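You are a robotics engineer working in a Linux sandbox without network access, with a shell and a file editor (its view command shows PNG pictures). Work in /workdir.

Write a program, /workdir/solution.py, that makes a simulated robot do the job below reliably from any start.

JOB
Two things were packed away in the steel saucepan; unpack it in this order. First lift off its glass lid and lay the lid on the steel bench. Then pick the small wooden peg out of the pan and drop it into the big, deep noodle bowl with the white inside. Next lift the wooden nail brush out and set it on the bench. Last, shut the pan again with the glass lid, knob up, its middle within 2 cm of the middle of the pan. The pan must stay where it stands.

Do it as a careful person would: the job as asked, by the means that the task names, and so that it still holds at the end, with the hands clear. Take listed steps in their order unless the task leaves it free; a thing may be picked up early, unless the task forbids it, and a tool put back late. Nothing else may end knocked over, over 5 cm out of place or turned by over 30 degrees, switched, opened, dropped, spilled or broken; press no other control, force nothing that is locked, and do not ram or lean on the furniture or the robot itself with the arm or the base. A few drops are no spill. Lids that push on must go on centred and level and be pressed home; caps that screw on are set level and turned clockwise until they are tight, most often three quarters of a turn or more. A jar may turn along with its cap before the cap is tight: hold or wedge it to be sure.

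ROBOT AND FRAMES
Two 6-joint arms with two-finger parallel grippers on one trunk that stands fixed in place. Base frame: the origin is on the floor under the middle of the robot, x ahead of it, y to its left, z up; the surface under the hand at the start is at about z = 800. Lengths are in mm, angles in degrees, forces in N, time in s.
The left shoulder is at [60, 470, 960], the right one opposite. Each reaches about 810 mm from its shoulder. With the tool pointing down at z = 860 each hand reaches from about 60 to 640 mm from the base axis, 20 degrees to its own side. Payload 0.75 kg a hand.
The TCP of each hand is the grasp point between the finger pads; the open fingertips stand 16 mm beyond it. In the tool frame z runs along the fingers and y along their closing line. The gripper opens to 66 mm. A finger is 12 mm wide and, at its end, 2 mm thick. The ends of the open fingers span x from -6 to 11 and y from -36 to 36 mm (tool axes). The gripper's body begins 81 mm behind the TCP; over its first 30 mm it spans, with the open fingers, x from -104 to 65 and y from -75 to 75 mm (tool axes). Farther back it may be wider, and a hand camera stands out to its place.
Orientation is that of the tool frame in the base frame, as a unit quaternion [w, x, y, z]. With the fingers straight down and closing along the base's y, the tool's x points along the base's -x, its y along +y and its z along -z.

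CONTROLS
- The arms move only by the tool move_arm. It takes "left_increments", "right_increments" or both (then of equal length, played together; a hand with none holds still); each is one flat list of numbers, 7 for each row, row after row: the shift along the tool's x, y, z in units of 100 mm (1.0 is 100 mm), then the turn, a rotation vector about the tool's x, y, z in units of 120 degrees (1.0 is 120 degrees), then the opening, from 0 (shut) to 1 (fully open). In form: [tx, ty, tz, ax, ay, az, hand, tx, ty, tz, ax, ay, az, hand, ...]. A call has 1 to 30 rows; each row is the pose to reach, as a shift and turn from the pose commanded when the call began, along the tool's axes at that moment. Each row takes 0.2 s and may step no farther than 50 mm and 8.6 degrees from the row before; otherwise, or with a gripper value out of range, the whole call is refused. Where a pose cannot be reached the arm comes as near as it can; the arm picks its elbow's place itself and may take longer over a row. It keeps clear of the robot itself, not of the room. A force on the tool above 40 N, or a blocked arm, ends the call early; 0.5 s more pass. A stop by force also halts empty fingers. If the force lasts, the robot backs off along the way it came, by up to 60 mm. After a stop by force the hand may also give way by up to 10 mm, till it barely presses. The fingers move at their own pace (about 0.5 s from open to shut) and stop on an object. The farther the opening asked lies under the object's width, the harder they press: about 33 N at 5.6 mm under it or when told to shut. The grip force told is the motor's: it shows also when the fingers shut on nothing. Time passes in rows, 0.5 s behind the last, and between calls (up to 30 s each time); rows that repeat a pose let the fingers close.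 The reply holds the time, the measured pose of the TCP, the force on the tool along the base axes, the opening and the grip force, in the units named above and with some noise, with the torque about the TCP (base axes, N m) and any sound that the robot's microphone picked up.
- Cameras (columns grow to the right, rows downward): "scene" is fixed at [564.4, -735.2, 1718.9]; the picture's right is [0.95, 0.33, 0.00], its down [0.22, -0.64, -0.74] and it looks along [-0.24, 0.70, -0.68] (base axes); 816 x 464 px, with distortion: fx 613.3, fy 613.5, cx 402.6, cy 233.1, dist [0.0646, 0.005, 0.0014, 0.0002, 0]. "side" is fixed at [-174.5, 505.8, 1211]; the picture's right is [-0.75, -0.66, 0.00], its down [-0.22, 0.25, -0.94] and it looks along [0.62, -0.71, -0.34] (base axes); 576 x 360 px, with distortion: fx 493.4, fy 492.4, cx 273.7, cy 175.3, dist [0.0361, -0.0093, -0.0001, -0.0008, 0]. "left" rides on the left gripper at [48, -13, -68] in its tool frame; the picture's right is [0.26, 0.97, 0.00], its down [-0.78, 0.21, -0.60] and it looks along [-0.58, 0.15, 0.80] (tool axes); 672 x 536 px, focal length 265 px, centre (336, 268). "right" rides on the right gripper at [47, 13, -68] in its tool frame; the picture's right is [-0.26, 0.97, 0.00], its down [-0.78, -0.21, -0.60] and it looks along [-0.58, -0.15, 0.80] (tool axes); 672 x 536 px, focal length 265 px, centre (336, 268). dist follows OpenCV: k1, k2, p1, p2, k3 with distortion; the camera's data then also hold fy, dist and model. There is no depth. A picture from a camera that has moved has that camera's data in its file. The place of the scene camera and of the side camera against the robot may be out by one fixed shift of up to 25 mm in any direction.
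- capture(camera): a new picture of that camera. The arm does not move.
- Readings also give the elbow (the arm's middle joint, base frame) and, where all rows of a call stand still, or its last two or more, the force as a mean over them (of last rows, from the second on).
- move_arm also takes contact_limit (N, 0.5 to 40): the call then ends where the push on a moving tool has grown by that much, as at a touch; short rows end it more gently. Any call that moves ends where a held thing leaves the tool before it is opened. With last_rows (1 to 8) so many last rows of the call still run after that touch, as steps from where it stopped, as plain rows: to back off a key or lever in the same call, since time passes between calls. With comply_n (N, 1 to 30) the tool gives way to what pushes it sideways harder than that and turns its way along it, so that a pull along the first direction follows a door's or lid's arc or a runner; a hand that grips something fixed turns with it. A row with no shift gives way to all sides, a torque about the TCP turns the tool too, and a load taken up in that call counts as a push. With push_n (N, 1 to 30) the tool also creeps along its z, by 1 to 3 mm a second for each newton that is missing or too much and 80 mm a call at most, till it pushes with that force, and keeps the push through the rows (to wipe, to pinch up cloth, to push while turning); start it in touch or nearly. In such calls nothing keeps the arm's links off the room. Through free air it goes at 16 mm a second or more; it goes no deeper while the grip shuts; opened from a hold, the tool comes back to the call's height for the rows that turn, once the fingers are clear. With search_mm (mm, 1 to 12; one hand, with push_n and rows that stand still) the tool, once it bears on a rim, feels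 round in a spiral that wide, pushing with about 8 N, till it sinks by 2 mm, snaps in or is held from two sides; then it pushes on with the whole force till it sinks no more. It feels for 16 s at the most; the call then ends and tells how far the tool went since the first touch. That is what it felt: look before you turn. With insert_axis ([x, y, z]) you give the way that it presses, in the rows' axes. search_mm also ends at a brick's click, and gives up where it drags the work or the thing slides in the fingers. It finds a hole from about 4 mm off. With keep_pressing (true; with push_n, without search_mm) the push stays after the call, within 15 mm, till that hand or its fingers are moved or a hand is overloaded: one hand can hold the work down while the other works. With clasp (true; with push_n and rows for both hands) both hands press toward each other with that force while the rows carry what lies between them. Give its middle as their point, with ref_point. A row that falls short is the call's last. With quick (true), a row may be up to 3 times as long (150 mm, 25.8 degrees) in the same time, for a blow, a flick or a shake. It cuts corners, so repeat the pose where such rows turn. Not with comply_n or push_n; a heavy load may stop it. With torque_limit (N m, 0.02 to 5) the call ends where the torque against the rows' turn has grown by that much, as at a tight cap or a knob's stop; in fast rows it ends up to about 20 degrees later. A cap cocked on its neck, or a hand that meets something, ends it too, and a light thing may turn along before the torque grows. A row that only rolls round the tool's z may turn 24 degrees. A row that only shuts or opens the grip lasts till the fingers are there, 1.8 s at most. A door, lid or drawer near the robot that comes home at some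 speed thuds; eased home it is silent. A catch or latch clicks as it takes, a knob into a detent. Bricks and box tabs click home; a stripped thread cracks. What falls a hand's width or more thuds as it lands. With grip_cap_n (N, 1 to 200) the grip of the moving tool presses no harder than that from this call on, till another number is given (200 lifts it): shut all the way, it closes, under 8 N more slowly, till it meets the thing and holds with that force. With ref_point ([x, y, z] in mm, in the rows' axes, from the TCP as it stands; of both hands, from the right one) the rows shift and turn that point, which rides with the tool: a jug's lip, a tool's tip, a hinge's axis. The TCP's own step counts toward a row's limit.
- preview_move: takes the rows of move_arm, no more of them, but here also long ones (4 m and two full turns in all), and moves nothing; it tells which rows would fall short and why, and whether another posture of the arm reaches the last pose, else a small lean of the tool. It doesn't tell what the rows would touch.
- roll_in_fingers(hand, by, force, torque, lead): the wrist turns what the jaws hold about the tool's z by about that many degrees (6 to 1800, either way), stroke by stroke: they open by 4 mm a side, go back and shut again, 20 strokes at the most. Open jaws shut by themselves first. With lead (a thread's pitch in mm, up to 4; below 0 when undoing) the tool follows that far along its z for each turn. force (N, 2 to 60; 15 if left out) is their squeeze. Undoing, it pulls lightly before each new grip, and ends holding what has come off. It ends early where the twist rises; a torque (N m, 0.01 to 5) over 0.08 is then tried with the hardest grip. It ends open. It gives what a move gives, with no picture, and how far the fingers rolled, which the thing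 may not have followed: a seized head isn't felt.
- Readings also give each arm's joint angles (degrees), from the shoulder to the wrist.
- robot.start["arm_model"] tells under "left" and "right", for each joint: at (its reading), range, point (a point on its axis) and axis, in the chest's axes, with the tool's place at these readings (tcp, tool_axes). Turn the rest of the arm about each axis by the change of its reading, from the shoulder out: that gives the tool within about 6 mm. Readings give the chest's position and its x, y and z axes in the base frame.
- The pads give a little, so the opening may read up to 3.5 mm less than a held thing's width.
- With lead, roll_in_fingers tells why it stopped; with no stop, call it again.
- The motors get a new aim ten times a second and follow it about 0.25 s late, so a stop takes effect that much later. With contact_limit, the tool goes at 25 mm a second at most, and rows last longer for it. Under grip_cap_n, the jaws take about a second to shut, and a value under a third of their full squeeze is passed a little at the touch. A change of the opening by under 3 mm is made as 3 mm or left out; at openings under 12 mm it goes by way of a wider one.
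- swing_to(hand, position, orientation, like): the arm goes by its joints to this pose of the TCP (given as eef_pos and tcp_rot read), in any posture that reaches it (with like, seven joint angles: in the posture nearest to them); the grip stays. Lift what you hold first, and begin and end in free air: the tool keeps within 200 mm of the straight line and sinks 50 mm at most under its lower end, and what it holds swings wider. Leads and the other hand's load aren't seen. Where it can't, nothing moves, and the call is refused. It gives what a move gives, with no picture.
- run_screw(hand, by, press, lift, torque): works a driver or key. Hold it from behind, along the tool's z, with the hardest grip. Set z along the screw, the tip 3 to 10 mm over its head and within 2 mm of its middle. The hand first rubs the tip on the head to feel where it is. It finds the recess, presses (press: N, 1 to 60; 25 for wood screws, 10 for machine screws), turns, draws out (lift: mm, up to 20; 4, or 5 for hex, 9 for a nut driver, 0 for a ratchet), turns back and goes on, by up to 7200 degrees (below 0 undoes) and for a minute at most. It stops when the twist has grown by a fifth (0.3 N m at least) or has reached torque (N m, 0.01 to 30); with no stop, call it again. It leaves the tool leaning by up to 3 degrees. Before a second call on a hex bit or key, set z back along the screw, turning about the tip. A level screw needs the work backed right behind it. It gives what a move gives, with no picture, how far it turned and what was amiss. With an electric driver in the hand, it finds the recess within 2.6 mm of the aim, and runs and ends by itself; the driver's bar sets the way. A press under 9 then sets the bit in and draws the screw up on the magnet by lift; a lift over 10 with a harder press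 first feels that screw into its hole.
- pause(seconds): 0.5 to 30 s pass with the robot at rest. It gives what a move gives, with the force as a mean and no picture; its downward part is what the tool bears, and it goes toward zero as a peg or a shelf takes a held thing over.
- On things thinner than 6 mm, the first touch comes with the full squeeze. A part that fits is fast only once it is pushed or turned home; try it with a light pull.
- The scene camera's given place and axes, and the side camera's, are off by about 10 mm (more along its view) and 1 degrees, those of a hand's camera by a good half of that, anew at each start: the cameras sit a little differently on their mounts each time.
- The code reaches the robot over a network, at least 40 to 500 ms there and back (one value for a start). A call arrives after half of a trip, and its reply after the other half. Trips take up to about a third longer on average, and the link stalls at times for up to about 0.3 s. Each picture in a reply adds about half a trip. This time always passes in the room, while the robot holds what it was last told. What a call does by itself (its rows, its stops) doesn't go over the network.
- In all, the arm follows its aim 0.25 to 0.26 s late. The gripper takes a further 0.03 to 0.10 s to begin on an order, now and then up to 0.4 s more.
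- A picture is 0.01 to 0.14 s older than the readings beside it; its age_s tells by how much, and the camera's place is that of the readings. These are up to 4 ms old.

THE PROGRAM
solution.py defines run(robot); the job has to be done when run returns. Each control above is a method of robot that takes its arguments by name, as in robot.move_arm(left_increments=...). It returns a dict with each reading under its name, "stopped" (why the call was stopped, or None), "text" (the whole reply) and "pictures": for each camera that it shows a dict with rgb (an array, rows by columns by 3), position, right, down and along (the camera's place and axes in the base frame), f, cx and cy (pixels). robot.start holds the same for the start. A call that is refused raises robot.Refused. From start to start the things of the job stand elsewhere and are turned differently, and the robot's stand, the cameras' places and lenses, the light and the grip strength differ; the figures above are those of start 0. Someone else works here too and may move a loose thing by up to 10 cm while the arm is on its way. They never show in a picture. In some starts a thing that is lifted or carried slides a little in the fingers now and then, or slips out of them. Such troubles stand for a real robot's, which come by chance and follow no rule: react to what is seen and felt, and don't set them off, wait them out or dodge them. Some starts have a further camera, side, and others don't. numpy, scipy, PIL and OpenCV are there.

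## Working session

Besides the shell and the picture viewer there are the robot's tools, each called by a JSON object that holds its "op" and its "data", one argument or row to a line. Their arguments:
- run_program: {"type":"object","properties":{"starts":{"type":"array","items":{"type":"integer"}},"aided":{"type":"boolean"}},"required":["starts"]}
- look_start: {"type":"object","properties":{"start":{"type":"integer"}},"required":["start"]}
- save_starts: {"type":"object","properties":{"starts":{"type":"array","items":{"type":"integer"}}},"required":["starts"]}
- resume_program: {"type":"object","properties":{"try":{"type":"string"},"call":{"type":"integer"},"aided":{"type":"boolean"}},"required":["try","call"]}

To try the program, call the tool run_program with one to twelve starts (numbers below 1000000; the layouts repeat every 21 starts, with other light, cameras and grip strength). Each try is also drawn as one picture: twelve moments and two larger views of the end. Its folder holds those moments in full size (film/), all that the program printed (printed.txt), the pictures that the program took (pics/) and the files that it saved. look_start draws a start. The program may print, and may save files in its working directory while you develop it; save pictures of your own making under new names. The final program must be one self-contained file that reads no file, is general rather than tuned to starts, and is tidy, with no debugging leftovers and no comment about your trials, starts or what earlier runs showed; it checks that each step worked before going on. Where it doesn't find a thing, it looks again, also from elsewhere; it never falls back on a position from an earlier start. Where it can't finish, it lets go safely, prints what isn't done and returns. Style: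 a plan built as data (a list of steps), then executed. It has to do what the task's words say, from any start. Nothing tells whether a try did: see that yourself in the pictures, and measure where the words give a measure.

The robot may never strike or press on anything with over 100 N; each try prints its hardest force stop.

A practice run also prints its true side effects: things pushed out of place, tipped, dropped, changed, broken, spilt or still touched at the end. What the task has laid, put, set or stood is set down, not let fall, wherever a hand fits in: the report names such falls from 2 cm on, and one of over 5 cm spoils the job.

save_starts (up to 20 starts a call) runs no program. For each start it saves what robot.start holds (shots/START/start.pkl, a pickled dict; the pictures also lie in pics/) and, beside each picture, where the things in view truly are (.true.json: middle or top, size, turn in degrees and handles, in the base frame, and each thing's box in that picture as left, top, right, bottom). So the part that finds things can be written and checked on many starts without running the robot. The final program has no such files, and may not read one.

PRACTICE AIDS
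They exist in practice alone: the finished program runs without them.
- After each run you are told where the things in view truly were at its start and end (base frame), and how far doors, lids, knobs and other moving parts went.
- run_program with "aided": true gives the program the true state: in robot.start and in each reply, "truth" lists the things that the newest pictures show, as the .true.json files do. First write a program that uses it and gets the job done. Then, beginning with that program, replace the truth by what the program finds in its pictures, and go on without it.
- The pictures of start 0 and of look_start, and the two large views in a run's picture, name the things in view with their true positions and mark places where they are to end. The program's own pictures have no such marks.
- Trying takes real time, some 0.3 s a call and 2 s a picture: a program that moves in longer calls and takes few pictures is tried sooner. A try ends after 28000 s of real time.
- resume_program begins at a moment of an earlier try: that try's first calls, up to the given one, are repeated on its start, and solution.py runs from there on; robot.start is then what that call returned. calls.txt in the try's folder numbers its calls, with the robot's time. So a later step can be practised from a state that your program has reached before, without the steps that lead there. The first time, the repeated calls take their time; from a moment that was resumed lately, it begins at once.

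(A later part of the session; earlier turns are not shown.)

View /workdir/v/a.png

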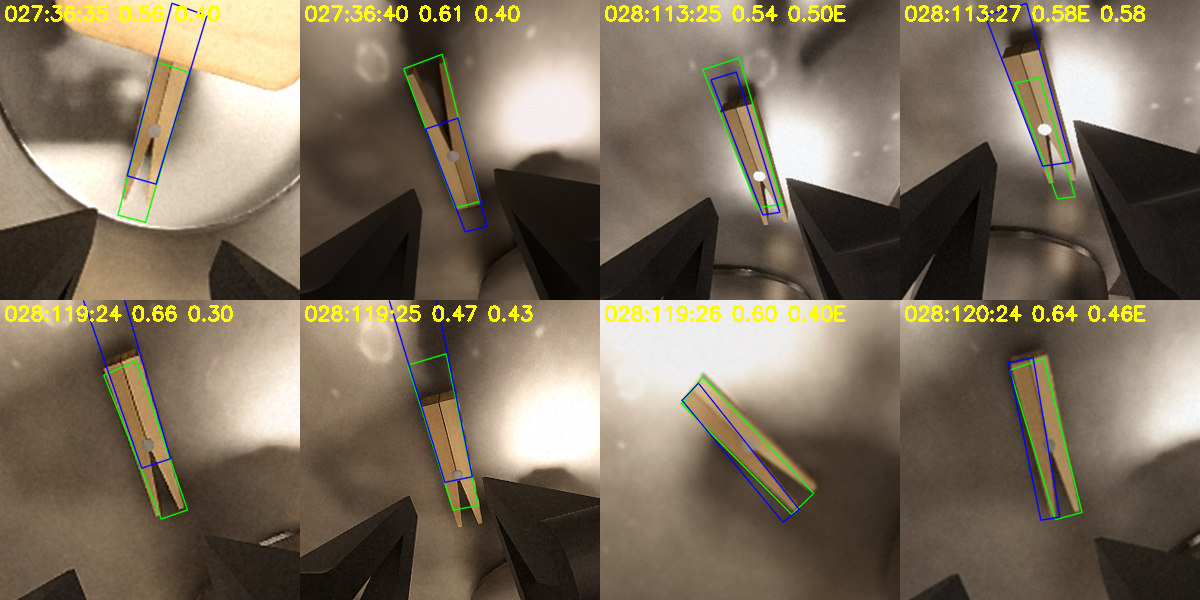

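```bash
cd /workdir && wc -l src/* && cat src/40_wood.py
```

```text
   64 src/10_geometry.py
  107 src/20_pictures.py
   76 src/30_round.py
  163 src/40_wood.py
  253 src/50_arm.py
  572 src/60_job.py
 1235 total
# ---------------------------------------------------------------- wooden things and free bench

Bar = namedtuple("Bar", "length width height")

PEG, PEG_ON_EDGE = Bar(72.0, 14.5, 10.0), Bar(72.0, 10.0, 13.0)
BRUSH_HEIGHT = 34.0

# The ways the brush can lie, each as its roll about its length.
UPRIGHT, ON_SIDE, ON_BACK = 0, 85, 180

# Points on the brush's rounded wood and on its bristles, from its middle, with its back up.
WOOD = np.array([[36 * np.sign(spoke[0]), 6.7 * np.sign(spoke[1]), 8 + 6 * face]
                 + (8 + 3 * np.cos(edge)) * spoke + 3 * face * np.sin(edge) * UP
                 for spoke in SPOKES[1::3] for edge in np.radians([0, 30, 60, 90]) for face in (1, -1)])
BRISTLES = np.array(list(product((-39, 39), (-12, 12), (-16, -2))))


def bar_scores(warmth, clear, length, width, fringe):
    """How well a bar along the rows, warmer in colour than all around it, fits at each cell."""
    def mean(image, along, across):
        return cv2.blur(image, (int(along) | 1, int(across) | 1))

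    def contrast(shift):
        return np.tanh((inner - np.roll(beside, shift, 0)) / 0.2) * clear * np.roll(clear, shift, 0)

    inner, beside, gap = mean(warmth, 3, width - 1), mean(warmth, 3, 3), round(width / 2 + fringe)
    sides = np.minimum(contrast(gap), contrast(-gap))
    beyond, gap = mean(np.maximum(sides, 0), length / 4, 1), round(0.7 * length)
    return mean(sides, length, 1) - 0.4 * (np.roll(beyond, gap, 1) + np.roll(beyond, -gap, 1))


def bar_candidates(view, bar, near, reach, count):
    """The likeliest places of a bar whose middle is within reach of a point, at about its height."""
    top = TopView(view, near, reach + bar.length, 1.0)
    warmth, clear = top.of(view.warmth), top.clear.astype(np.float32)
    allowed = np.linalg.norm(top.points - near, axis=2) <= reach
    middle, slope = (len(warmth) - 1) / 2, (view.eye - near) / (view.eye - near)[2]
    found, chosen = [], []
    for yaw in range(0, 180, 3):
        along, across = direction(yaw), direction(yaw + 90)
        warp = cv2.getRotationMatrix2D((middle, middle), yaw, 1.0)
        scores = allowed * bar_scores(*(cv2.warpAffine(image, warp, image.shape) for image in (warmth, clear)),
                                      bar.length, bar.width, 3 + bar.height / 2 * abs(slope @ across))
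        for row, column in np.argwhere((scores > 0.15) & (scores == cv2.dilate(scores, np.ones((25, 25))))):
            centre = near + (column - middle) * along + (row - middle) * across
            found.append(Sighting(centre, along, float(scores[row, column]), bar))
    for candidate in sorted(found, key=lambda candidate: -candidate.quality):
        if len(chosen) < count and all(apart(candidate.centre, other.centre) > 20 for other in chosen):
            chosen.append(candidate)
    return chosen


def fit_peg(view, peg):
    """Fit the peg to a likely place, with its axis pointing away from the notch in its tail."""
    def outline(values):
        return [view.project(peg.centre + values[:3] + contour @ turn([0, 0, values[3]]).T)]

    def spine(way):
        return view.project(middle + np.arange(7, 30, 2)[:, None] * way)

    corners = np.array(list(product((-0.5, 0.5), repeat=3))) * peg.shape @ turn([0, 0, heading(peg.axis)]).T
    contour = view.contour(peg.centre + corners, 80) - peg.centre
    scale = view.focal / norm(peg.centre - view.eye)
    reaches = (max(4, round(4 * scale)), 4, 3, 2)
    values, met = max((fit_outline(view, outline, [-1], [*(along * peg.axis), 0], (15, 15, 6, 10), reaches, True)
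                       for along in (0, -6, 6)), key=lambda fit: fit[1].sum())
    middle, axis, pixels = peg.centre + values[:3], turn([0, 0, values[3]]) @ peg.axis, outline(values)[0]
    outward = max(1.5, scale) * curve_normals(pixels)
    contrast = np.tanh((sample(view.warmth, pixels - outward) - sample(view.warmth, pixels + outward)) / 0.15)
    axis = max(axis, -axis, key=lambda way: sample(view.warmth, spine(way)).mean())
    quality = (peg.quality + met.mean() + contrast.mean()) / 3 - unlike_wood(view, spine(axis))
    sight = middle + peg.shape.height / 2 * UP - view.eye
    return Sighting(view.eye + sight * (1 - values[2] / sight[2]), axis, quality, peg.shape)


def unlike_wood(view, pixels):
    """How far some pixels are from having the one even colour of pale wood."""
    warmth = sample(view.warmth, pixels)
    off_hue = abs(np.median(sample(view.redness, pixels) - 0.34 * warmth))
    return warmth.std() + 4 * max(off_hue - 0.025, 0) + 2 * max(np.median(warmth) - 0.5, 0)


def find_peg(view, floor, reach):
    """Fits of the peg's top, where it lies within reach of a point on a floor."""
    return [fit_peg(view, peg) for bar in (PEG, PEG_ON_EDGE)
            for peg in bar_candidates(view, bar, floor + bar.height / 2 * UP, reach, 4)]


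def brush_rotation(yaw, roll):
    return turn([0, 0, yaw]) @ turn([roll, 0, 0])


def bristle_mismatch(view, middle, rotation):
    """The share of lines along the brush that look bristly where they should not, or the reverse."""
    toward = view.eye - middle
    across, offsets = unit(np.cross(rotation[:, 0], toward)), np.arange(-26.0, 27, 2)
    lines = middle + np.arange(-30, 30, 1.5)[:, None, None] * rotation[:, 0] + offsets[:, None] * across
    light = sample(view.light, view.project(lines))
    roughness = np.median(abs(light[:-4] - 2 * light[2:-2] + light[4:]), axis=0) * norm(toward)
    wood, bristles = ((offsets > min(part)) & (offsets < max(part))
                      for part in (WOOD @ rotation.T @ across, BRISTLES @ rotation.T @ across))
    return np.mean(abs(np.clip((roughness - 5) / 8, 0, 1) - (bristles & ~(wood & (toward @ rotation[:, 2] > 0)))))


def wood_contour(view, middle, rotation):
    """Points round the brush's wood where it borders on the background, in the brush's own frame."""
    loop = view.contour(middle + WOOD @ rotation.T, 100)
    if (view.eye - middle) @ rotation[:, 2] < 0:
        bristles = cv2.convexHull(view.project(middle + BRISTLES @ rotation.T).astype(np.float32))
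        loop = loop[[cv2.pointPolygonTest(bristles, tuple(pixel), False) < 0 for pixel in view.project(loop)]]
    return (loop - middle) @ rotation


def fit_brush(view, wood, yaw, roll):
    """Fit the brush to a likely place of its wood."""
    def outline(values):
        return [view.project(middle + values[:3] + contour @ brush_rotation(yaw + values[3], roll + values[4]).T)]

    middle = wood.centre - brush_rotation(yaw, roll) @ WOOD.mean(axis=0)
    contour = wood_contour(view, middle, brush_rotation(yaw, roll))
    reaches = (max(5, round(5 * view.focal / norm(middle - view.eye))), 5, 3, 2)
    spread = (15, 15, 3, 10, 7 if roll == ON_SIDE else 3)
    values, met = max((fit_outline(view, outline, [0], [*(along * wood.axis), 0, 0], spread, reaches)
                       for along in (0, -7, 7)), key=lambda fit: fit[1].sum())
    share = met.sum() / max(sample(view.clear, outline(values)[0]).sum(), 0.7 * len(met))
    mismatch = bristle_mismatch(view, middle + values[:3], brush_rotation(yaw + values[3], roll + values[4]))
    quality = 0.8 * share + 0.2 * wood.quality - 0.5 * mismatch - abs(values[2]) / 80
    return Sighting(middle + values[:3] + BRUSH_HEIGHT / 2 * UP, direction(yaw + values[3]), quality, roll)


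def find_brush(view, floor, reach):
    """Fits of the brush's top, where it lies within reach of a point on a floor."""
    fits = []
    for roll in (UPRIGHT, ON_SIDE, ON_BACK):
        wood = WOOD @ brush_rotation(0, roll).T
        near = floor + (BRUSH_HEIGHT / 2 + wood[:, 2].mean()) * UP
        fits += [fit_brush(view, candidate, heading(candidate.axis) + about, roll)
                 for candidate in bar_candidates(view, Bar(*np.ptp(wood, axis=0)), near, reach, 3)
                 for about in ((0, 180) if roll == ON_SIDE else (0,))]
    return fits


def bench_room(view, middle, reach):
    """Points of the bench around the middle, and the radius of bare bench about each."""
    cell = 2.0
    top = TopView(view, at_height(middle, BENCH_Z), reach, cell)
    edges = np.zeros(view.light.shape, np.uint8)
    for channel, gain in ((view.light, 1000), (view.warmth, 1500)):
        smooth = cv2.GaussianBlur(channel, (0, 0), 1.0)
        down, right = np.gradient(gain * (smooth - cv2.GaussianBlur(channel, (0, 0), 6.0)))
        edges |= cv2.Canny(right.astype(np.int16), down.astype(np.int16), 18, 40, L2gradient=True)
    _, labels, stats, _ = cv2.connectedComponentsWithStats(edges)
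    long_enough = stats[:, 2:4].max(axis=1) > 20 * view.focal / (view.eye[2] - BENCH_Z)
    edges = cv2.dilate(edges * long_enough[labels], np.ones((7, 7)))
    bare = ((top.of(edges) == 0) & top.clear).astype(np.uint8)
    _, labels, stats, _ = cv2.connectedComponentsWithStats(1 - bare)
    bare[(stats[:, 2:4].max(axis=1) * cell < 56)[labels]] = 1  # water marks
    count, labels, stats, _ = cv2.connectedComponentsWithStats(cv2.morphologyEx(bare, cv2.MORPH_OPEN, np.ones((13, 13))))
    if count > 1:
        bare = (labels == 1 + stats[1:, cv2.CC_STAT_AREA].argmax()).astype(np.uint8)
    return top.points, cell * cv2.distanceTransform(np.pad(bare, 1), cv2.DIST_L2, 5)[1:-1, 1:-1]
```

```bash
cd /workdir && cat src/60_job.py
```

```text
# ---------------------------------------------------------------- the job

PAN_FLOOR_Z = BENCH_Z + 9
PAN_RADIUS, PAN_DEPTH = 84.0, 90.0
BOWL_RIM_Z = BENCH_Z + 85
KNOB_OVER_FOOT = 53.0
KNOB_OVER_PAN_FLOOR = 135.5
TRAVEL_Z = BENCH_Z + 190  # at this height an empty hand clears all that stands on the bench's front
EASY_DROP_REACH, UTMOST_DROP_REACH = 750.0, 795.0  # from the shoulder to the bowl's middle
LIFTING_SPEED, CARRYING_SPEED = 40.0, 100.0
ATTEMPTS = 9
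MOST_ROLLS = 5

LEAST_QUALITY = {"lid": 0.62, "pan": 0.6, "bowl": 0.75, "peg": 0.5, "brush": 0.56}
LEAST_QUALITY_ELSEWHERE = 0.62

# The opening to come down with, how deep the fingertips go under the sighted point, the slant
# that they may have, the gaps that the thing leaves when held, how far its foot is under the
# sighted point, and the room it needs.
Grip = namedtuple("Grip", "opening depth slant gaps foot room")
GRIPS = {LID_RINGS: Grip(FULL_GAP, 12.5, 5, (30, 44), KNOB_OVER_FOOT, 105.0),
         PEG: Grip(30.0, 8.0, 16, (5, 21), PEG.height, 48.0),
         PEG_ON_EDGE: Grip(28.0, 11.0, 16, (5, 21), PEG_ON_EDGE.height, 48.0),
         UPRIGHT: Grip(52.0, 20.0, 24, (24, 46), BRUSH_HEIGHT, 68.0),
         ON_SIDE: Grip(50.0, 18.0, 20, (24, 46), BRUSH_HEIGHT, 68.0),
         ON_BACK: Grip(44.0, 13.0, 14, (18, 46), BRUSH_HEIGHT, 68.0)}

# An upright cone that the hand must keep off: the middle and the radius of its top, and by how much
# it narrows for each mm downward. Where it narrows at all it is a vessel, open from above.
Obstacle = namedtuple("Obstacle", "top radius flare")

# A tool pose, how awkward it is, and by how much the hand clears the obstacles in it.
Pose = namedtuple("Pose", "position rotation cost room")


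def clearance(points, target, obstacle):
    """Distance of the points from an obstacle, below zero where they cut into it."""
    over = points[..., 2] - obstacle.top[2]
    out = (np.linalg.norm(points[..., :2] - obstacle.top[:2], axis=-1)
           - obstacle.radius - obstacle.flare * np.minimum(over, 0))
    if obstacle.flare and apart(target, obstacle.top) < obstacle.radius - 8:
        out = -6 - out
    return np.hypot(np.maximum(out, 0), np.maximum(over, 0)) + np.minimum(np.maximum(out, over), 0)


class Job:
    """What has been seen of the things, and the actions that the plan is made of."""

    def __init__(self, robot):
        self.robot = robot
        self.arms = [Arm(robot, "left"), Arm(robot, "right")]
        self.seen = {}
        self.put_at = {}
        self.picked_at = None
        self.rolls = 0

    # Choosing arms and poses.

    def nearest_arm(self, point):
        return min(self.arms, key=lambda arm: apart(arm.shoulder, point))

    def other_arm(self, arm):
        return self.arms[1 - self.arms.index(arm)]

    def grip(self, name):
        """How to grip a thing. Along the pan's wall the fingers slant, and get down round the peg only if less open."""
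        thing, grip = self.seen[name], GRIPS[self.seen[name].shape]
        if name != "peg" or apart(thing.centre, self.seen["pan"].centre) > PAN_RADIUS:
            return grip
        off_middle = abs(np.cross(UP, thing.axis) @ (thing.centre - self.seen["pan"].centre))
        return grip._replace(opening=grip.opening - np.interp(off_middle, (44, 58), (0, 8)))

    def obstacles(self, but):
        found = []
        for name, (centre, axis, _, _) in self.seen.items():
            if name == but:
                continue
            if name == "pan":
                found.append(Obstacle(centre + PAN_DEPTH * unit(axis + UP), 90, 0.04))
            elif name == "bowl":
                found.append(Obstacle(centre, 95, 0.35))
            elif name == "lid":
                found += [Obstacle(centre + 6 * axis, 20, 0), Obstacle(centre - 28 * axis, 90, 0)]
            elif name == "brush":
                found += [Obstacle(centre + along * axis, 17, 0) for along in (-30, -15, 0, 15, 30)]
        return found

    def hand_pose(self, arm, name, tips, yaws, rise, slant=30, upward=-UP):
        """The handiest tool pose with the fingertips at one of some points, best the first.

        It keeps off the other things, is in reach also when raised by rise, has one fingertip over
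        the other by little more than the angle slant, and the tool's direction upward near the vertical.
        """
        tips = np.reshape(tips, (-1, 1, 1, 3))
        bearing = arm.bearing(tips[0, 0, 0])
        leans = np.array([lean * direction(bearing - 90 + way) for lean in range(0, 77, 4)
                          for way in (range(0, 360, 20) if 0 < lean < 30 else [0])])
        rotations = turn(leans)[:, None] @ np.array([hand_rotation(yaw) for yaw in yaws])
        positions = tips - rotations @ TIP
        hull = positions[..., None, :] + hand_hull(self.grip(name).opening) @ rotations.swapaxes(-1, -2)
        room = np.min([clearance(hull, tips[0, 0, 0], obstacle).min(axis=-1) for obstacle in self.obstacles(name)], axis=0)
        twist, slants = abs(wrap(np.array(yaws) - bearing)), np.degrees(np.arcsin(abs(rotations[..., 2, 1])))
        cost = (np.degrees(np.arccos(np.clip(rotations[..., 2, :] @ upward, -1, 1))) / 10
                + twist / 120 + np.maximum(twist - 150, 0)
                + 1.5 * slants / slant + np.maximum(slants - slant, 0) / 2
                + np.linalg.norm(tips - tips[0], axis=-1) / 8
                + np.maximum(arm.strain(positions, rotations), arm.strain(positions + rise * UP, rotations)) / 2
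                + np.maximum(9 - room, 0) ** 2 / 12)
        best = np.unravel_index(cost.argmin(), cost.shape)
        return Pose(positions[best], rotations[best[1:]], cost[best], room[best])

    # Getting about.

    def rise(self, arm, height=TRAVEL_Z, speed=150.0):
        """Go straight up, and near the top draw in as far as the arm's reach demands."""
        if arm.position[2] < height - 8:
            above = at_height(arm.position, height)
            inward = 1.2 * max(arm.overreach(above, arm.rotation) - 10, 0) * direction(arm.bearing(above))
            if norm(inward) > 0 and arm.position[2] < BENCH_Z + 110:
                arm.move(at_height(above, BENCH_Z + 130), speed=speed)
            arm.settle(above - inward, speed=speed, within=8)

    def park(self, arm):
        rest = np.array([250.0, arm.shoulder[1], BENCH_Z + 290])
        if norm(arm.position - rest) > 30:
            self.rise(arm)
            arm.move(rest, DOWN)

    def look_at(self, arm, point, distance):
        """Take a picture with the tool aimed at a point from a distance, as upright as it reaches."""
        self.park(self.other_arm(arm))
        for lean in range(0, 51, 3):
            rotation = turn(lean * direction(arm.bearing(point) - 90)) @ DOWN
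            position = point - distance * rotation[:, 2]
            position[2] = max(position[2], TRAVEL_Z)
            if arm.overreach(position, rotation) <= 0:
                break
        self.rise(arm)
        if not arm.holding:
            arm.gap_asked = FULL_GAP
        if norm(position - arm.position) > 15 or norm(turn_vector(rotation @ arm.rotation.T)) > 6:
            arm.move(position, rotation)
        return arm.look()

    # Finding things.

    def floor_under(self, point):
        """The point that a small thing at this place lies on."""
        pan, bowl = self.seen["pan"], self.seen["bowl"]
        if apart(point, pan.centre) < PAN_RADIUS:
            return at_height(point, pan.centre[2] - np.dot(pan.axis[:2], (point - pan.centre)[:2]))
        return at_height(point, BENCH_Z + (15 if apart(point, bowl.centre) < 60 else 0))

    def fits(self, view, name, near, reach):
        if name == "lid":
            heights = (PAN_FLOOR_Z + KNOB_OVER_PAN_FLOOR, BENCH_Z + KNOB_OVER_FOOT)
            return [fit for z in heights if z < view.eye[2] - 70
                    for fit in find_round(view, LID_RINGS, at_height(near, z), reach, lean=10)]
        if name == "pan":  # the shut lid told its axis better than its own rim does
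            axis = self.seen["pan"].axis
            return [fit._replace(axis=axis) if angle_between(fit.axis, axis) < 3 else fit
                    for fit in find_round(view, PAN_RINGS, at_height(near, PAN_FLOOR_Z), reach, lean=5)]
        if name == "bowl":
            return [fit for fit in find_round(view, BOWL_RINGS, at_height(near, BOWL_RIM_Z), reach, lean=4)
                    if is_white_inside(view, fit) and apart(fit.centre, self.seen["pan"].centre) > 150]
        return {"peg": find_peg, "brush": find_brush}[name](view, self.floor_under(near), reach)

    def spot(self, view, name, near, reach, least=0.0):
        """Look for a thing in a picture, within reach of a place. Notes and returns what is found."""
        def merit(fit):
            last = self.seen.get(name)
            return fit.quality + 0.09 * bool(last and last.shape == fit.shape and norm(last.centre - fit.centre) < 12)

        best = max(self.fits(view, name, near, reach), key=merit, default=None)
        if best is None or best.quality < least or merit(best) < LEAST_QUALITY[name]:
            return None
        self.seen[name] = best
        return best

    def has_moved(self, arm, name):
        before = self.seen[name].centre
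        self.spot(arm.look(), name, before, 130)
        return apart(before, self.seen[name].centre) > 20

    def look_closely(self, name, place, least=0.0):
        """Look for a thing near a place, if need be from several sides. Returns the view of it, if any."""
        for aside in ([0, 0, 0], [30, 45, 0], [-20, -45, 30]):
            view = self.look_at(self.nearest_arm(place), place + aside, 170)
            if self.spot(view, name, place, 140, least):
                return view
        return None

    def locate(self, name):
        """Find a thing, first where it is expected and then all along the bench. Returns the view of it."""
        places = [np.array([x, y, BENCH_Z]) for x in (370, 460) for y in (150, -150, 380, -380, 0, 580, -580)]
        expected = self.seen.get(name, self.seen["pan"] if name in ("peg", "brush") else None)
        view = expected and self.look_closely(name, expected.centre)
        if expected:
            places.sort(key=lambda place: apart(place, expected.centre))
        elif name == "bowl":
            places.sort(key=lambda place: apart(place, self.seen["pan"].centre) < 120)
        while not view:
            if not places:
                raise Unfinished(f"the {name} is nowhere to be seen")
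            place = places.pop(0)
            glimpse = self.spot(self.look_at(self.nearest_arm(place), place, 320), name, place, 220, LEAST_QUALITY_ELSEWHERE)
            view = glimpse and self.look_closely(name, glimpse.centre, LEAST_QUALITY_ELSEWHERE)
        return view

    def level_hand(self, name):
        """Learn how a hand is tilted from how a thing seems to drift as the hand draws away from it."""
        for _ in range(3):
            self.locate(name)
            arm, hands, things = self.nearest_arm(self.seen[name].centre), [], []
            for distance in (250, 0, 250):
                near = self.seen[name].centre
                if self.spot(self.look_at(arm, near, distance), name, near, 60):
                    hands.append(arm.position)
                    things.append(self.seen[name].centre)
            if len(things) == 3 and apart(things[0], things[2]) < 6:
                travel = hands[2] - hands[1]
                arm.true_up(travel - (things[2] - things[1]), travel)
                return

    def free_spots(self, arm, middle, room):
        """Bare places on the bench around the middle, with the room to spare at each."""
        points, radii = bench_room(self.look_at(arm, at_height(middle, BENCH_Z), 330), middle, 330)
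        points, radii = points[::5, ::5].reshape(-1, 3), radii[::5, ::5].ravel()
        for obstacle in self.obstacles(None):
            radii = np.minimum(radii, np.linalg.norm((points - obstacle.top)[:, :2], axis=1) - obstacle.radius)
        return points[radii >= room], radii[radii >= room] - room

    def bench_spot(self, arm, name):
        """A bare place for a thing near the pan, well within the arm's reach."""
        if name in self.put_at and apart(self.put_at[name], self.seen[name].centre) < 130:
            return self.put_at[name]
        pan = self.seen["pan"].centre
        middles = [pan + [ahead, aside * arm.outward, 0] for ahead, aside in ((0, 290), (30, 490), (50, 280), (0, -150))]
        for middle in sorted(middles, key=lambda middle: apart(middle, self.seen["lid"].centre) < 110):
            points, spare = self.free_spots(arm, middle, self.grip(name).room)
            choices = [(apart(point, pan) - 4 * min(extra, 130 - self.grip(name).room), tuple(point))
                       for point, extra in zip(points, spare) if apart(point, arm.shoulder) < 500 and point[0] > pan[0]]
            if choices:
                return np.array(min(choices)[1])
        raise Unfinished(f"the bench has no room for the {name}")

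    def relay_spot(self, giver, taker):
        """A bare place where one arm can lay the peg down for the other, and the yaws for that, if any."""
        for ahead, aside in ((0, 0), (60, 90)):
            middle = np.array([self.seen["pan"].centre[0] + ahead, aside * taker.outward, 0])
            points, spare = self.free_spots(taker, middle, GRIPS[PEG].room)
            choices = []
            for (point, extra), swing in product(list(zip(points, spare))[::3], (0, 60, -60)):
                if max(apart(point, arm.shoulder) for arm in self.arms) < 700:
                    yaws = taker.bearing(point) + swing, taker.bearing(point) + swing + 180
                    giving = self.hand_pose(giver, "peg", point, yaws, 135)
                    taking = self.hand_pose(taker, "peg", point, yaws, 110, GRIPS[PEG].slant)
                    if min(giving.room, taking.room) > 6:
                        choices.append((giving.cost + taking.cost - min(extra, 25) / 8, tuple(point), yaws))
            if choices:
                return np.array(min(choices)[1]), min(choices)[2]
        return None

    def pan_under_lid(self, view):
        """The pan's floor as seen through the lid, and how far from it the lid's axis would have it."""
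        lid = self.seen["lid"]
        foot = lid.centre - KNOB_OVER_PAN_FLOOR * lid.axis
        floor = fit_round(view, PAN_RINGS[:1], foot, lid.axis, lean=2)
        return floor._replace(axis=lid.axis), foot - floor.centre

    def place_of(self, name):
        """Look for a thing and tell where it rests: in or on the pan, in the bowl or on the bench."""
        view = self.locate(name)
        thing, pan, bowl = self.seen[name], self.seen["pan"], self.seen["bowl"]
        if name != "lid":
            if apart(thing.centre, pan.centre) < PAN_RADIUS:
                return "pan"
            return "bowl" if apart(thing.centre, bowl.centre) < 70 else "bench"
        if thing.centre[2] < BENCH_Z + KNOB_OVER_FOOT + 15:
            return "bench" if angle_between(thing.axis, UP) < 8 else None
        floor, misfit = self.pan_under_lid(view)
        if floor.quality > 0.5 and norm(misfit) < 6:
            return "pan"
        # A lid that rides on the rim shows that the rim lies farther the other way than was thought.
        self.seen["pan"] = pan._replace(axis=unit(PAN_DEPTH * pan.axis - 1.5 * unit(at_height(misfit, 0))))
        return None

    # Handling things.

    def grasp_pose(self, arm, name, swing=180):
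        """The tool pose to grip a thing in, turned by at most swing from how the hand is now."""
        thing, depth, now = self.seen[name], self.grip(name).depth, hand_yaw(arm.rotation)
        if name == "lid":
            return self.hand_pose(arm, name, thing.centre - depth * thing.axis, (0,), 60)[:2]
        alongs = (3, 12, 21) if thing.shape == PEG else (0, -10, 10, -20, 20)
        tips = [thing.centre - depth * UP + along * thing.axis + across * np.cross(UP, thing.axis)
                for along in alongs for across in ((0,) if name == "peg" else (0, -3, 3))]
        yaws = [yaw for yaw in heading(thing.axis) + np.array([0, 180]) if abs(wrap(yaw - now)) <= swing]
        position, rotation = self.hand_pose(arm, name, tips, yaws, 110, self.grip(name).slant)[:2]
        if name == "peg":  # slanted fingers have to pass its top in their middle
            position = position + depth * rotation[2, 1] * rotation[:, 1]
        return position, rotation

    def check_hold(self, arm, name):
        least, most = self.grip(name).gaps
        if not least <= arm.gap <= most:
            raise Setback(f"the {name} is not in the fingers")

    def close_in(self, arm, name):
        """Come near a thing in two stages, looking again at each. Returns the pose to grip it in."""
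        position, rotation = self.grasp_pose(arm, name)
        high, near = max(BENCH_Z + 150, position[2] + 85), False
        for _ in range(10):
            over = self.grip(name).depth + 28 if near else high - position[2]
            arm.gap_asked = self.grip(name).opening
            arm.settle(position + over * rotation[:, 2] / rotation[2, 2], rotation, within=3)
            view, pan = arm.look(), self.seen["pan"].centre
            if name != "lid" and not near and apart(position, pan) < 100:
                self.spot(view, "pan", pan, 40)
                if name == "peg":
                    self.spot(view, "brush", pan, 60)
            if not self.spot(view, name, self.seen[name].centre, 130):
                raise Setback(f"the {name} is no longer where it was")
            before, (position, rotation) = position + rotation @ TIP, self.grasp_pose(arm, name, swing=90)
            shift = apart(before, position + rotation @ TIP)
            if shift > 20 or norm(turn_vector(rotation @ arm.rotation.T)) > 25:
                self.rise(arm, high)
                (position, rotation), near = self.grasp_pose(arm, name), False
            elif near and shift < 7:
                return position, rotation
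            else:
                near = True
        raise Setback(f"the {name} is not seen in one steady place")

    def pick(self, arm, name):
        """Grip a thing. Returns which way is up on it, in the tool frame."""
        self.park(self.other_arm(arm))
        self.rise(arm)
        position, rotation = self.close_in(arm, name)
        grip, way = self.grip(name), rotation[:, 2]
        arm.settle(position - (grip.depth + 15) * way, rotation, speed=60, within=1.5)
        arm.move(position - (grip.depth + 6) * way, rotation, speed=30)
        to_floor = grip.foot - grip.depth < 5
        if arm.touch_down(position + 14 * to_floor * way, way):
            if arm.position[2] > position[2] + 15:
                raise Setback(f"the fingers met something before they were round the {name}")
            if abs(rotation[2, 1]) < 0.12:  # slanted fingers come off the floor by themselves as they shut
                arm.settle(arm.position + 1.5 * UP, rotation, speed=5, within=1.2)
        arm.set_gap(0)
        arm.holding, self.picked_at = name, (arm.position, arm.rotation)
        self.check_hold(arm, name)
        upward = arm.rotation.T @ self.seen[name].axis if name == "lid" else unit(arm.rotation[2] * [1, 0, 1])
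        if name == "peg":
            self.draw_out_peg(arm)
        return upward

    def draw_out_peg(self, arm):
        """Where the held peg's end is under the brush's wood, slide it out, as far as the pan's wall allows."""
        peg, brush = self.seen["peg"], self.seen["brush"]
        for half in (PEG.length / 2 * peg.axis, -PEG.length / 2 * peg.axis):
            along, across, _ = abs((peg.centre + half - brush.centre) @ brush_rotation(heading(brush.axis), 0))
            slack = min(6, PAN_RINGS[0].radius - 5 - apart(peg.centre - half, self.seen["pan"].centre))
            if along < 52 and across < 24 and slack > 2:
                arm.move(arm.position + 3 * UP - slack * unit(half), speed=15)
                return

    def carry(self, arm, position, rotation):
        """Lift the held thing over the rims, or less for a short way on the bench, and take it to above a tool pose."""
        grip, vessels = self.grip(arm.holding), (self.seen["pan"], self.seen["bowl"])
        low = apart(arm.position, position) < 130 and all(apart(arm.position, vessel.centre) > 170 for vessel in vessels)
        height = (BENCH_Z + 50 if low else PAN_FLOOR_Z + PAN_DEPTH + 42) + max(grip.foot - grip.depth, 15)
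        self.rise(arm, height, speed=LIFTING_SPEED)
        self.check_hold(arm, arm.holding)
        arm.settle(at_height(position, height), rotation, speed=CARRYING_SPEED, within=6)
        self.check_hold(arm, arm.holding)

    def let_go(self, arm):
        name, arm.holding = arm.holding, None
        self.seen[name] = self.seen[name]._replace(centre=arm.position + arm.rotation @ TIP + self.grip(name).depth * UP)
        if arm.gap > EMPTY_GAP:
            arm.set_gap(self.grip(name).opening)
        self.rise(arm, max(TRAVEL_Z, arm.position[2] + 45))

    def lower(self, arm, position, rotation, doubt):
        """Lower the held thing till it rests, within about doubt of a tool pose."""
        arm.move(position + doubt * UP, rotation, speed=90)
        touched = arm.touch_down(position - 22 * UP)
        self.check_hold(arm, arm.holding)
        if not touched:
            raise Setback(f"the {arm.holding} met nothing to rest on")

    def put_on_bench(self, arm, name, spot=None, yaws=(0, -45, 45, -90, 90)):
        spot = self.bench_spot(arm, name) if spot is None else spot
        upward = self.pick(arm, name)
        if self.seen[name].shape in (ON_SIDE, ON_BACK) and angle_between(upward, -UP) < 6:
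            self.roll_onto_bench(arm, spot)
        else:
            tips = spot + (self.grip(name).foot - self.grip(name).depth) * UP
            position, rotation = self.hand_pose(arm, name, tips, yaws, 135, upward=upward)[:2]
            self.carry(arm, position, rotation)
            self.lower(arm, position, rotation, doubt=18)
            self.let_go(arm)
        self.put_at[name] = spot

    def roll_onto_bench(self, arm, spot):
        """Give the fallen brush a quarter turn: set it down on an edge, and tip it over as the fingers slide off."""
        brush, way = self.seen["brush"], direction(arm.bearing(spot) + 55 * arm.outward)
        yaw = heading(way) - 90 * arm.outward
        if brush.shape == ON_SIDE:
            yaw = hand_yaw(arm.rotation) + heading(way) - heading(np.cross(UP, brush.axis))
        rotation = hand_rotation(yaw, turn(56 * np.cross(UP, way)) @ -UP)
        position = spot + 24 * UP - rotation @ TIP
        self.carry(arm, position, rotation)
        self.lower(arm, position, rotation, doubt=18)
        arm.holding, self.rolls = None, self.rolls + 1
        self.seen["brush"] = brush._replace(centre=spot + BRUSH_HEIGHT * UP)
        arm.set_gap(arm.gap + 7)
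        for distance in (8, 8, 8, 16):
            arm.move(arm.position + distance * way, speed=15)
        self.rise(arm)

    def drop_pose(self, arm):
        """The tool pose as low over the bowl's middle as the arm reaches."""
        bowl = self.seen["bowl"].centre
        tips = [at_height(bowl - short * direction(arm.bearing(bowl)), BOWL_RIM_Z + height)
                for height in range(-25, 70, 10) for short in (0, 12, 24, 34)]
        return self.hand_pose(arm, "peg", tips, (arm.bearing(bowl),), 20)

    def put_in_bowl(self, arm, name):
        """Drop a thing into the bowl; where that is out of the arm's reach, pass it to the other arm."""
        bowl, thing = self.seen["bowl"].centre, self.seen[name].centre
        if apart(thing, bowl) < 70:
            return
        taker = self.nearest_arm(bowl)
        if apart(thing, self.seen["pan"].centre) > PAN_RADIUS and apart(thing, taker.shoulder) < 700:
            arm = taker
        relay = apart(bowl, arm.shoulder) > EASY_DROP_REACH and self.relay_spot(arm, taker)
        if relay:
            self.put_on_bench(arm, name, *relay)
            return
        if apart(bowl, arm.shoulder) > UTMOST_DROP_REACH:
            raise Unfinished(f"the bench has no room to pass the {name} from hand to hand")
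        self.pick(arm, name)
        self.rise(arm, speed=LIFTING_SPEED)
        self.check_hold(arm, name)
        if not self.spot(self.look_at(arm, bowl, 170), "bowl", bowl, 140):
            self.locate("bowl")
            self.park(self.other_arm(arm))
        for _ in range(4):
            bowl = self.seen["bowl"].centre
            if apart(bowl, arm.shoulder) > UTMOST_DROP_REACH:
                raise Setback("the bowl has been moved out of reach")
            self.carry(arm, *self.drop_pose(arm)[:2])
            if not self.has_moved(arm, "bowl"):
                arm.settle(*self.drop_pose(arm)[:2], speed=CARRYING_SPEED, within=6)
                if not self.has_moved(arm, "bowl"):
                    break
        else:
            raise Setback("the bowl is not seen in one steady place")
        self.check_hold(arm, name)
        self.let_go(arm)
        self.seen[name] = self.seen[name]._replace(centre=at_height(self.seen["bowl"].centre, BENCH_Z + 60))

    def put_on_pan(self, arm, name):
        """Line the held lid up with the pan in the hand's picture, and seat it."""
        self.locate("pan")
        upward = self.pick(arm, name)
        pan, knob = self.seen["pan"], TIP - self.grip(name).depth * UP  # knob and upward are in the tool frame
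        for stage in range(7):
            tilt = turn_between(arm.rotation @ upward, pan.axis)
            rotation = tilt @ arm.rotation
            position = pan.centre + KNOB_OVER_PAN_FLOOR * pan.axis - rotation @ knob
            if stage == 0:
                self.carry(arm, position, rotation)
            elif stage > 1 and apart(position, arm.position) < 2 and norm(turn_vector(tilt)) < 1.5:
                break
            else:
                arm.settle(position + 22 * UP, rotation, speed=40, within=1.5)
            view = arm.look()
            lid = fit_round(view, LID_RINGS, arm.position + arm.rotation @ knob, arm.rotation @ upward, lean=15)
            floor = fit_round(view, PAN_RINGS, pan.centre, pan.axis, lean=1)
            if min(lid.quality, floor.quality) < 0.4:
                raise Setback("the lid and the pan are not seen one over the other")
            knob, upward = arm.rotation.T @ (lid.centre - arm.position), arm.rotation.T @ lid.axis
            pan = pan._replace(centre=floor.centre)
        self.lower(arm, position, rotation, doubt=14)
        self.let_go(arm)

    def recover(self):
        """Leave the hands empty and in free air; what one still holds goes back where it came from."""
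        for arm in self.arms:
            if arm.holding:
                position, rotation = self.picked_at
                arm.set_gap(0)
                if arm.gap > EMPTY_GAP and norm(arm.position - position) > 6:
                    if apart(arm.position, position) > 15:
                        self.rise(arm)
                        arm.settle(at_height(position, arm.position[2]), rotation, speed=100)
                    arm.touch_down(position - 12 * UP)
                self.let_go(arm)
            self.rise(arm)

    # The actions of the plan. Each tells whether it is seen to have worked.

    def find_pan(self):
        self.level_hand("lid")
        self.seen["pan"], _ = self.pan_under_lid(self.locate("lid"))
        return True

    def find_bowl(self):
        self.level_hand("bowl")
        return self.find("bowl")

    def find(self, name):
        return self.locate(name) is not None

    def bring(self, name, goal):
        put = {"bench": self.put_on_bench, "bowl": self.put_in_bowl, "pan": self.put_on_pan}[goal]
        self.locate(name)
        put(self.nearest_arm(self.seen[name].centre), name)
        return self.place_of(name) == goal

    def stand_brush(self):
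        if not self.bring("brush", "bench"):
            return False
        if self.seen["brush"].shape != UPRIGHT:
            print("The nail brush is on the bench, but not on its bristles")
            return self.rolls >= MOST_ROLLS
        return True

    def withdraw(self):
        for arm in self.arms:
            self.park(arm)
        return True

    def carry_out(self, step):
        """Try a step again and again till it has worked. Tells whether it did."""
        for _ in range(ATTEMPTS):
            try:
                self.recover()
                if step.action(self, *step.arguments):
                    print(f"Done: {step.words}")
                    return True
            except (Setback, self.robot.Refused) as setback:
                print(f"Trying again: {setback}")
            except Unfinished as trouble:
                print(f"Stopped: {trouble}")
                break
        return False


Step = namedtuple("Step", "words action arguments")

PLAN = [
    Step("find the pan", Job.find_pan, ()),
    Step("find the bowl", Job.find_bowl, ()),
    Step("lay the lid on the bench", Job.bring, ("lid", "bench")),
    Step("see how the nail brush lies in the pan", Job.find, ("brush",)),
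    Step("drop the peg into the bowl", Job.bring, ("peg", "bowl")),
    Step("set the nail brush on the bench", Job.stand_brush, ()),
    Step("shut the pan with the lid", Job.bring, ("lid", "pan")),
]
LAST_STEP = Step("take the hands clear", Job.withdraw, ())


def run(robot):
    job = Job(robot)
    left = list(dropwhile(job.carry_out, PLAN))
    if not job.carry_out(LAST_STEP):
        left.append(LAST_STEP)
    if left:
        print("Not done: " + "; ".join(step.words for step in left))
```

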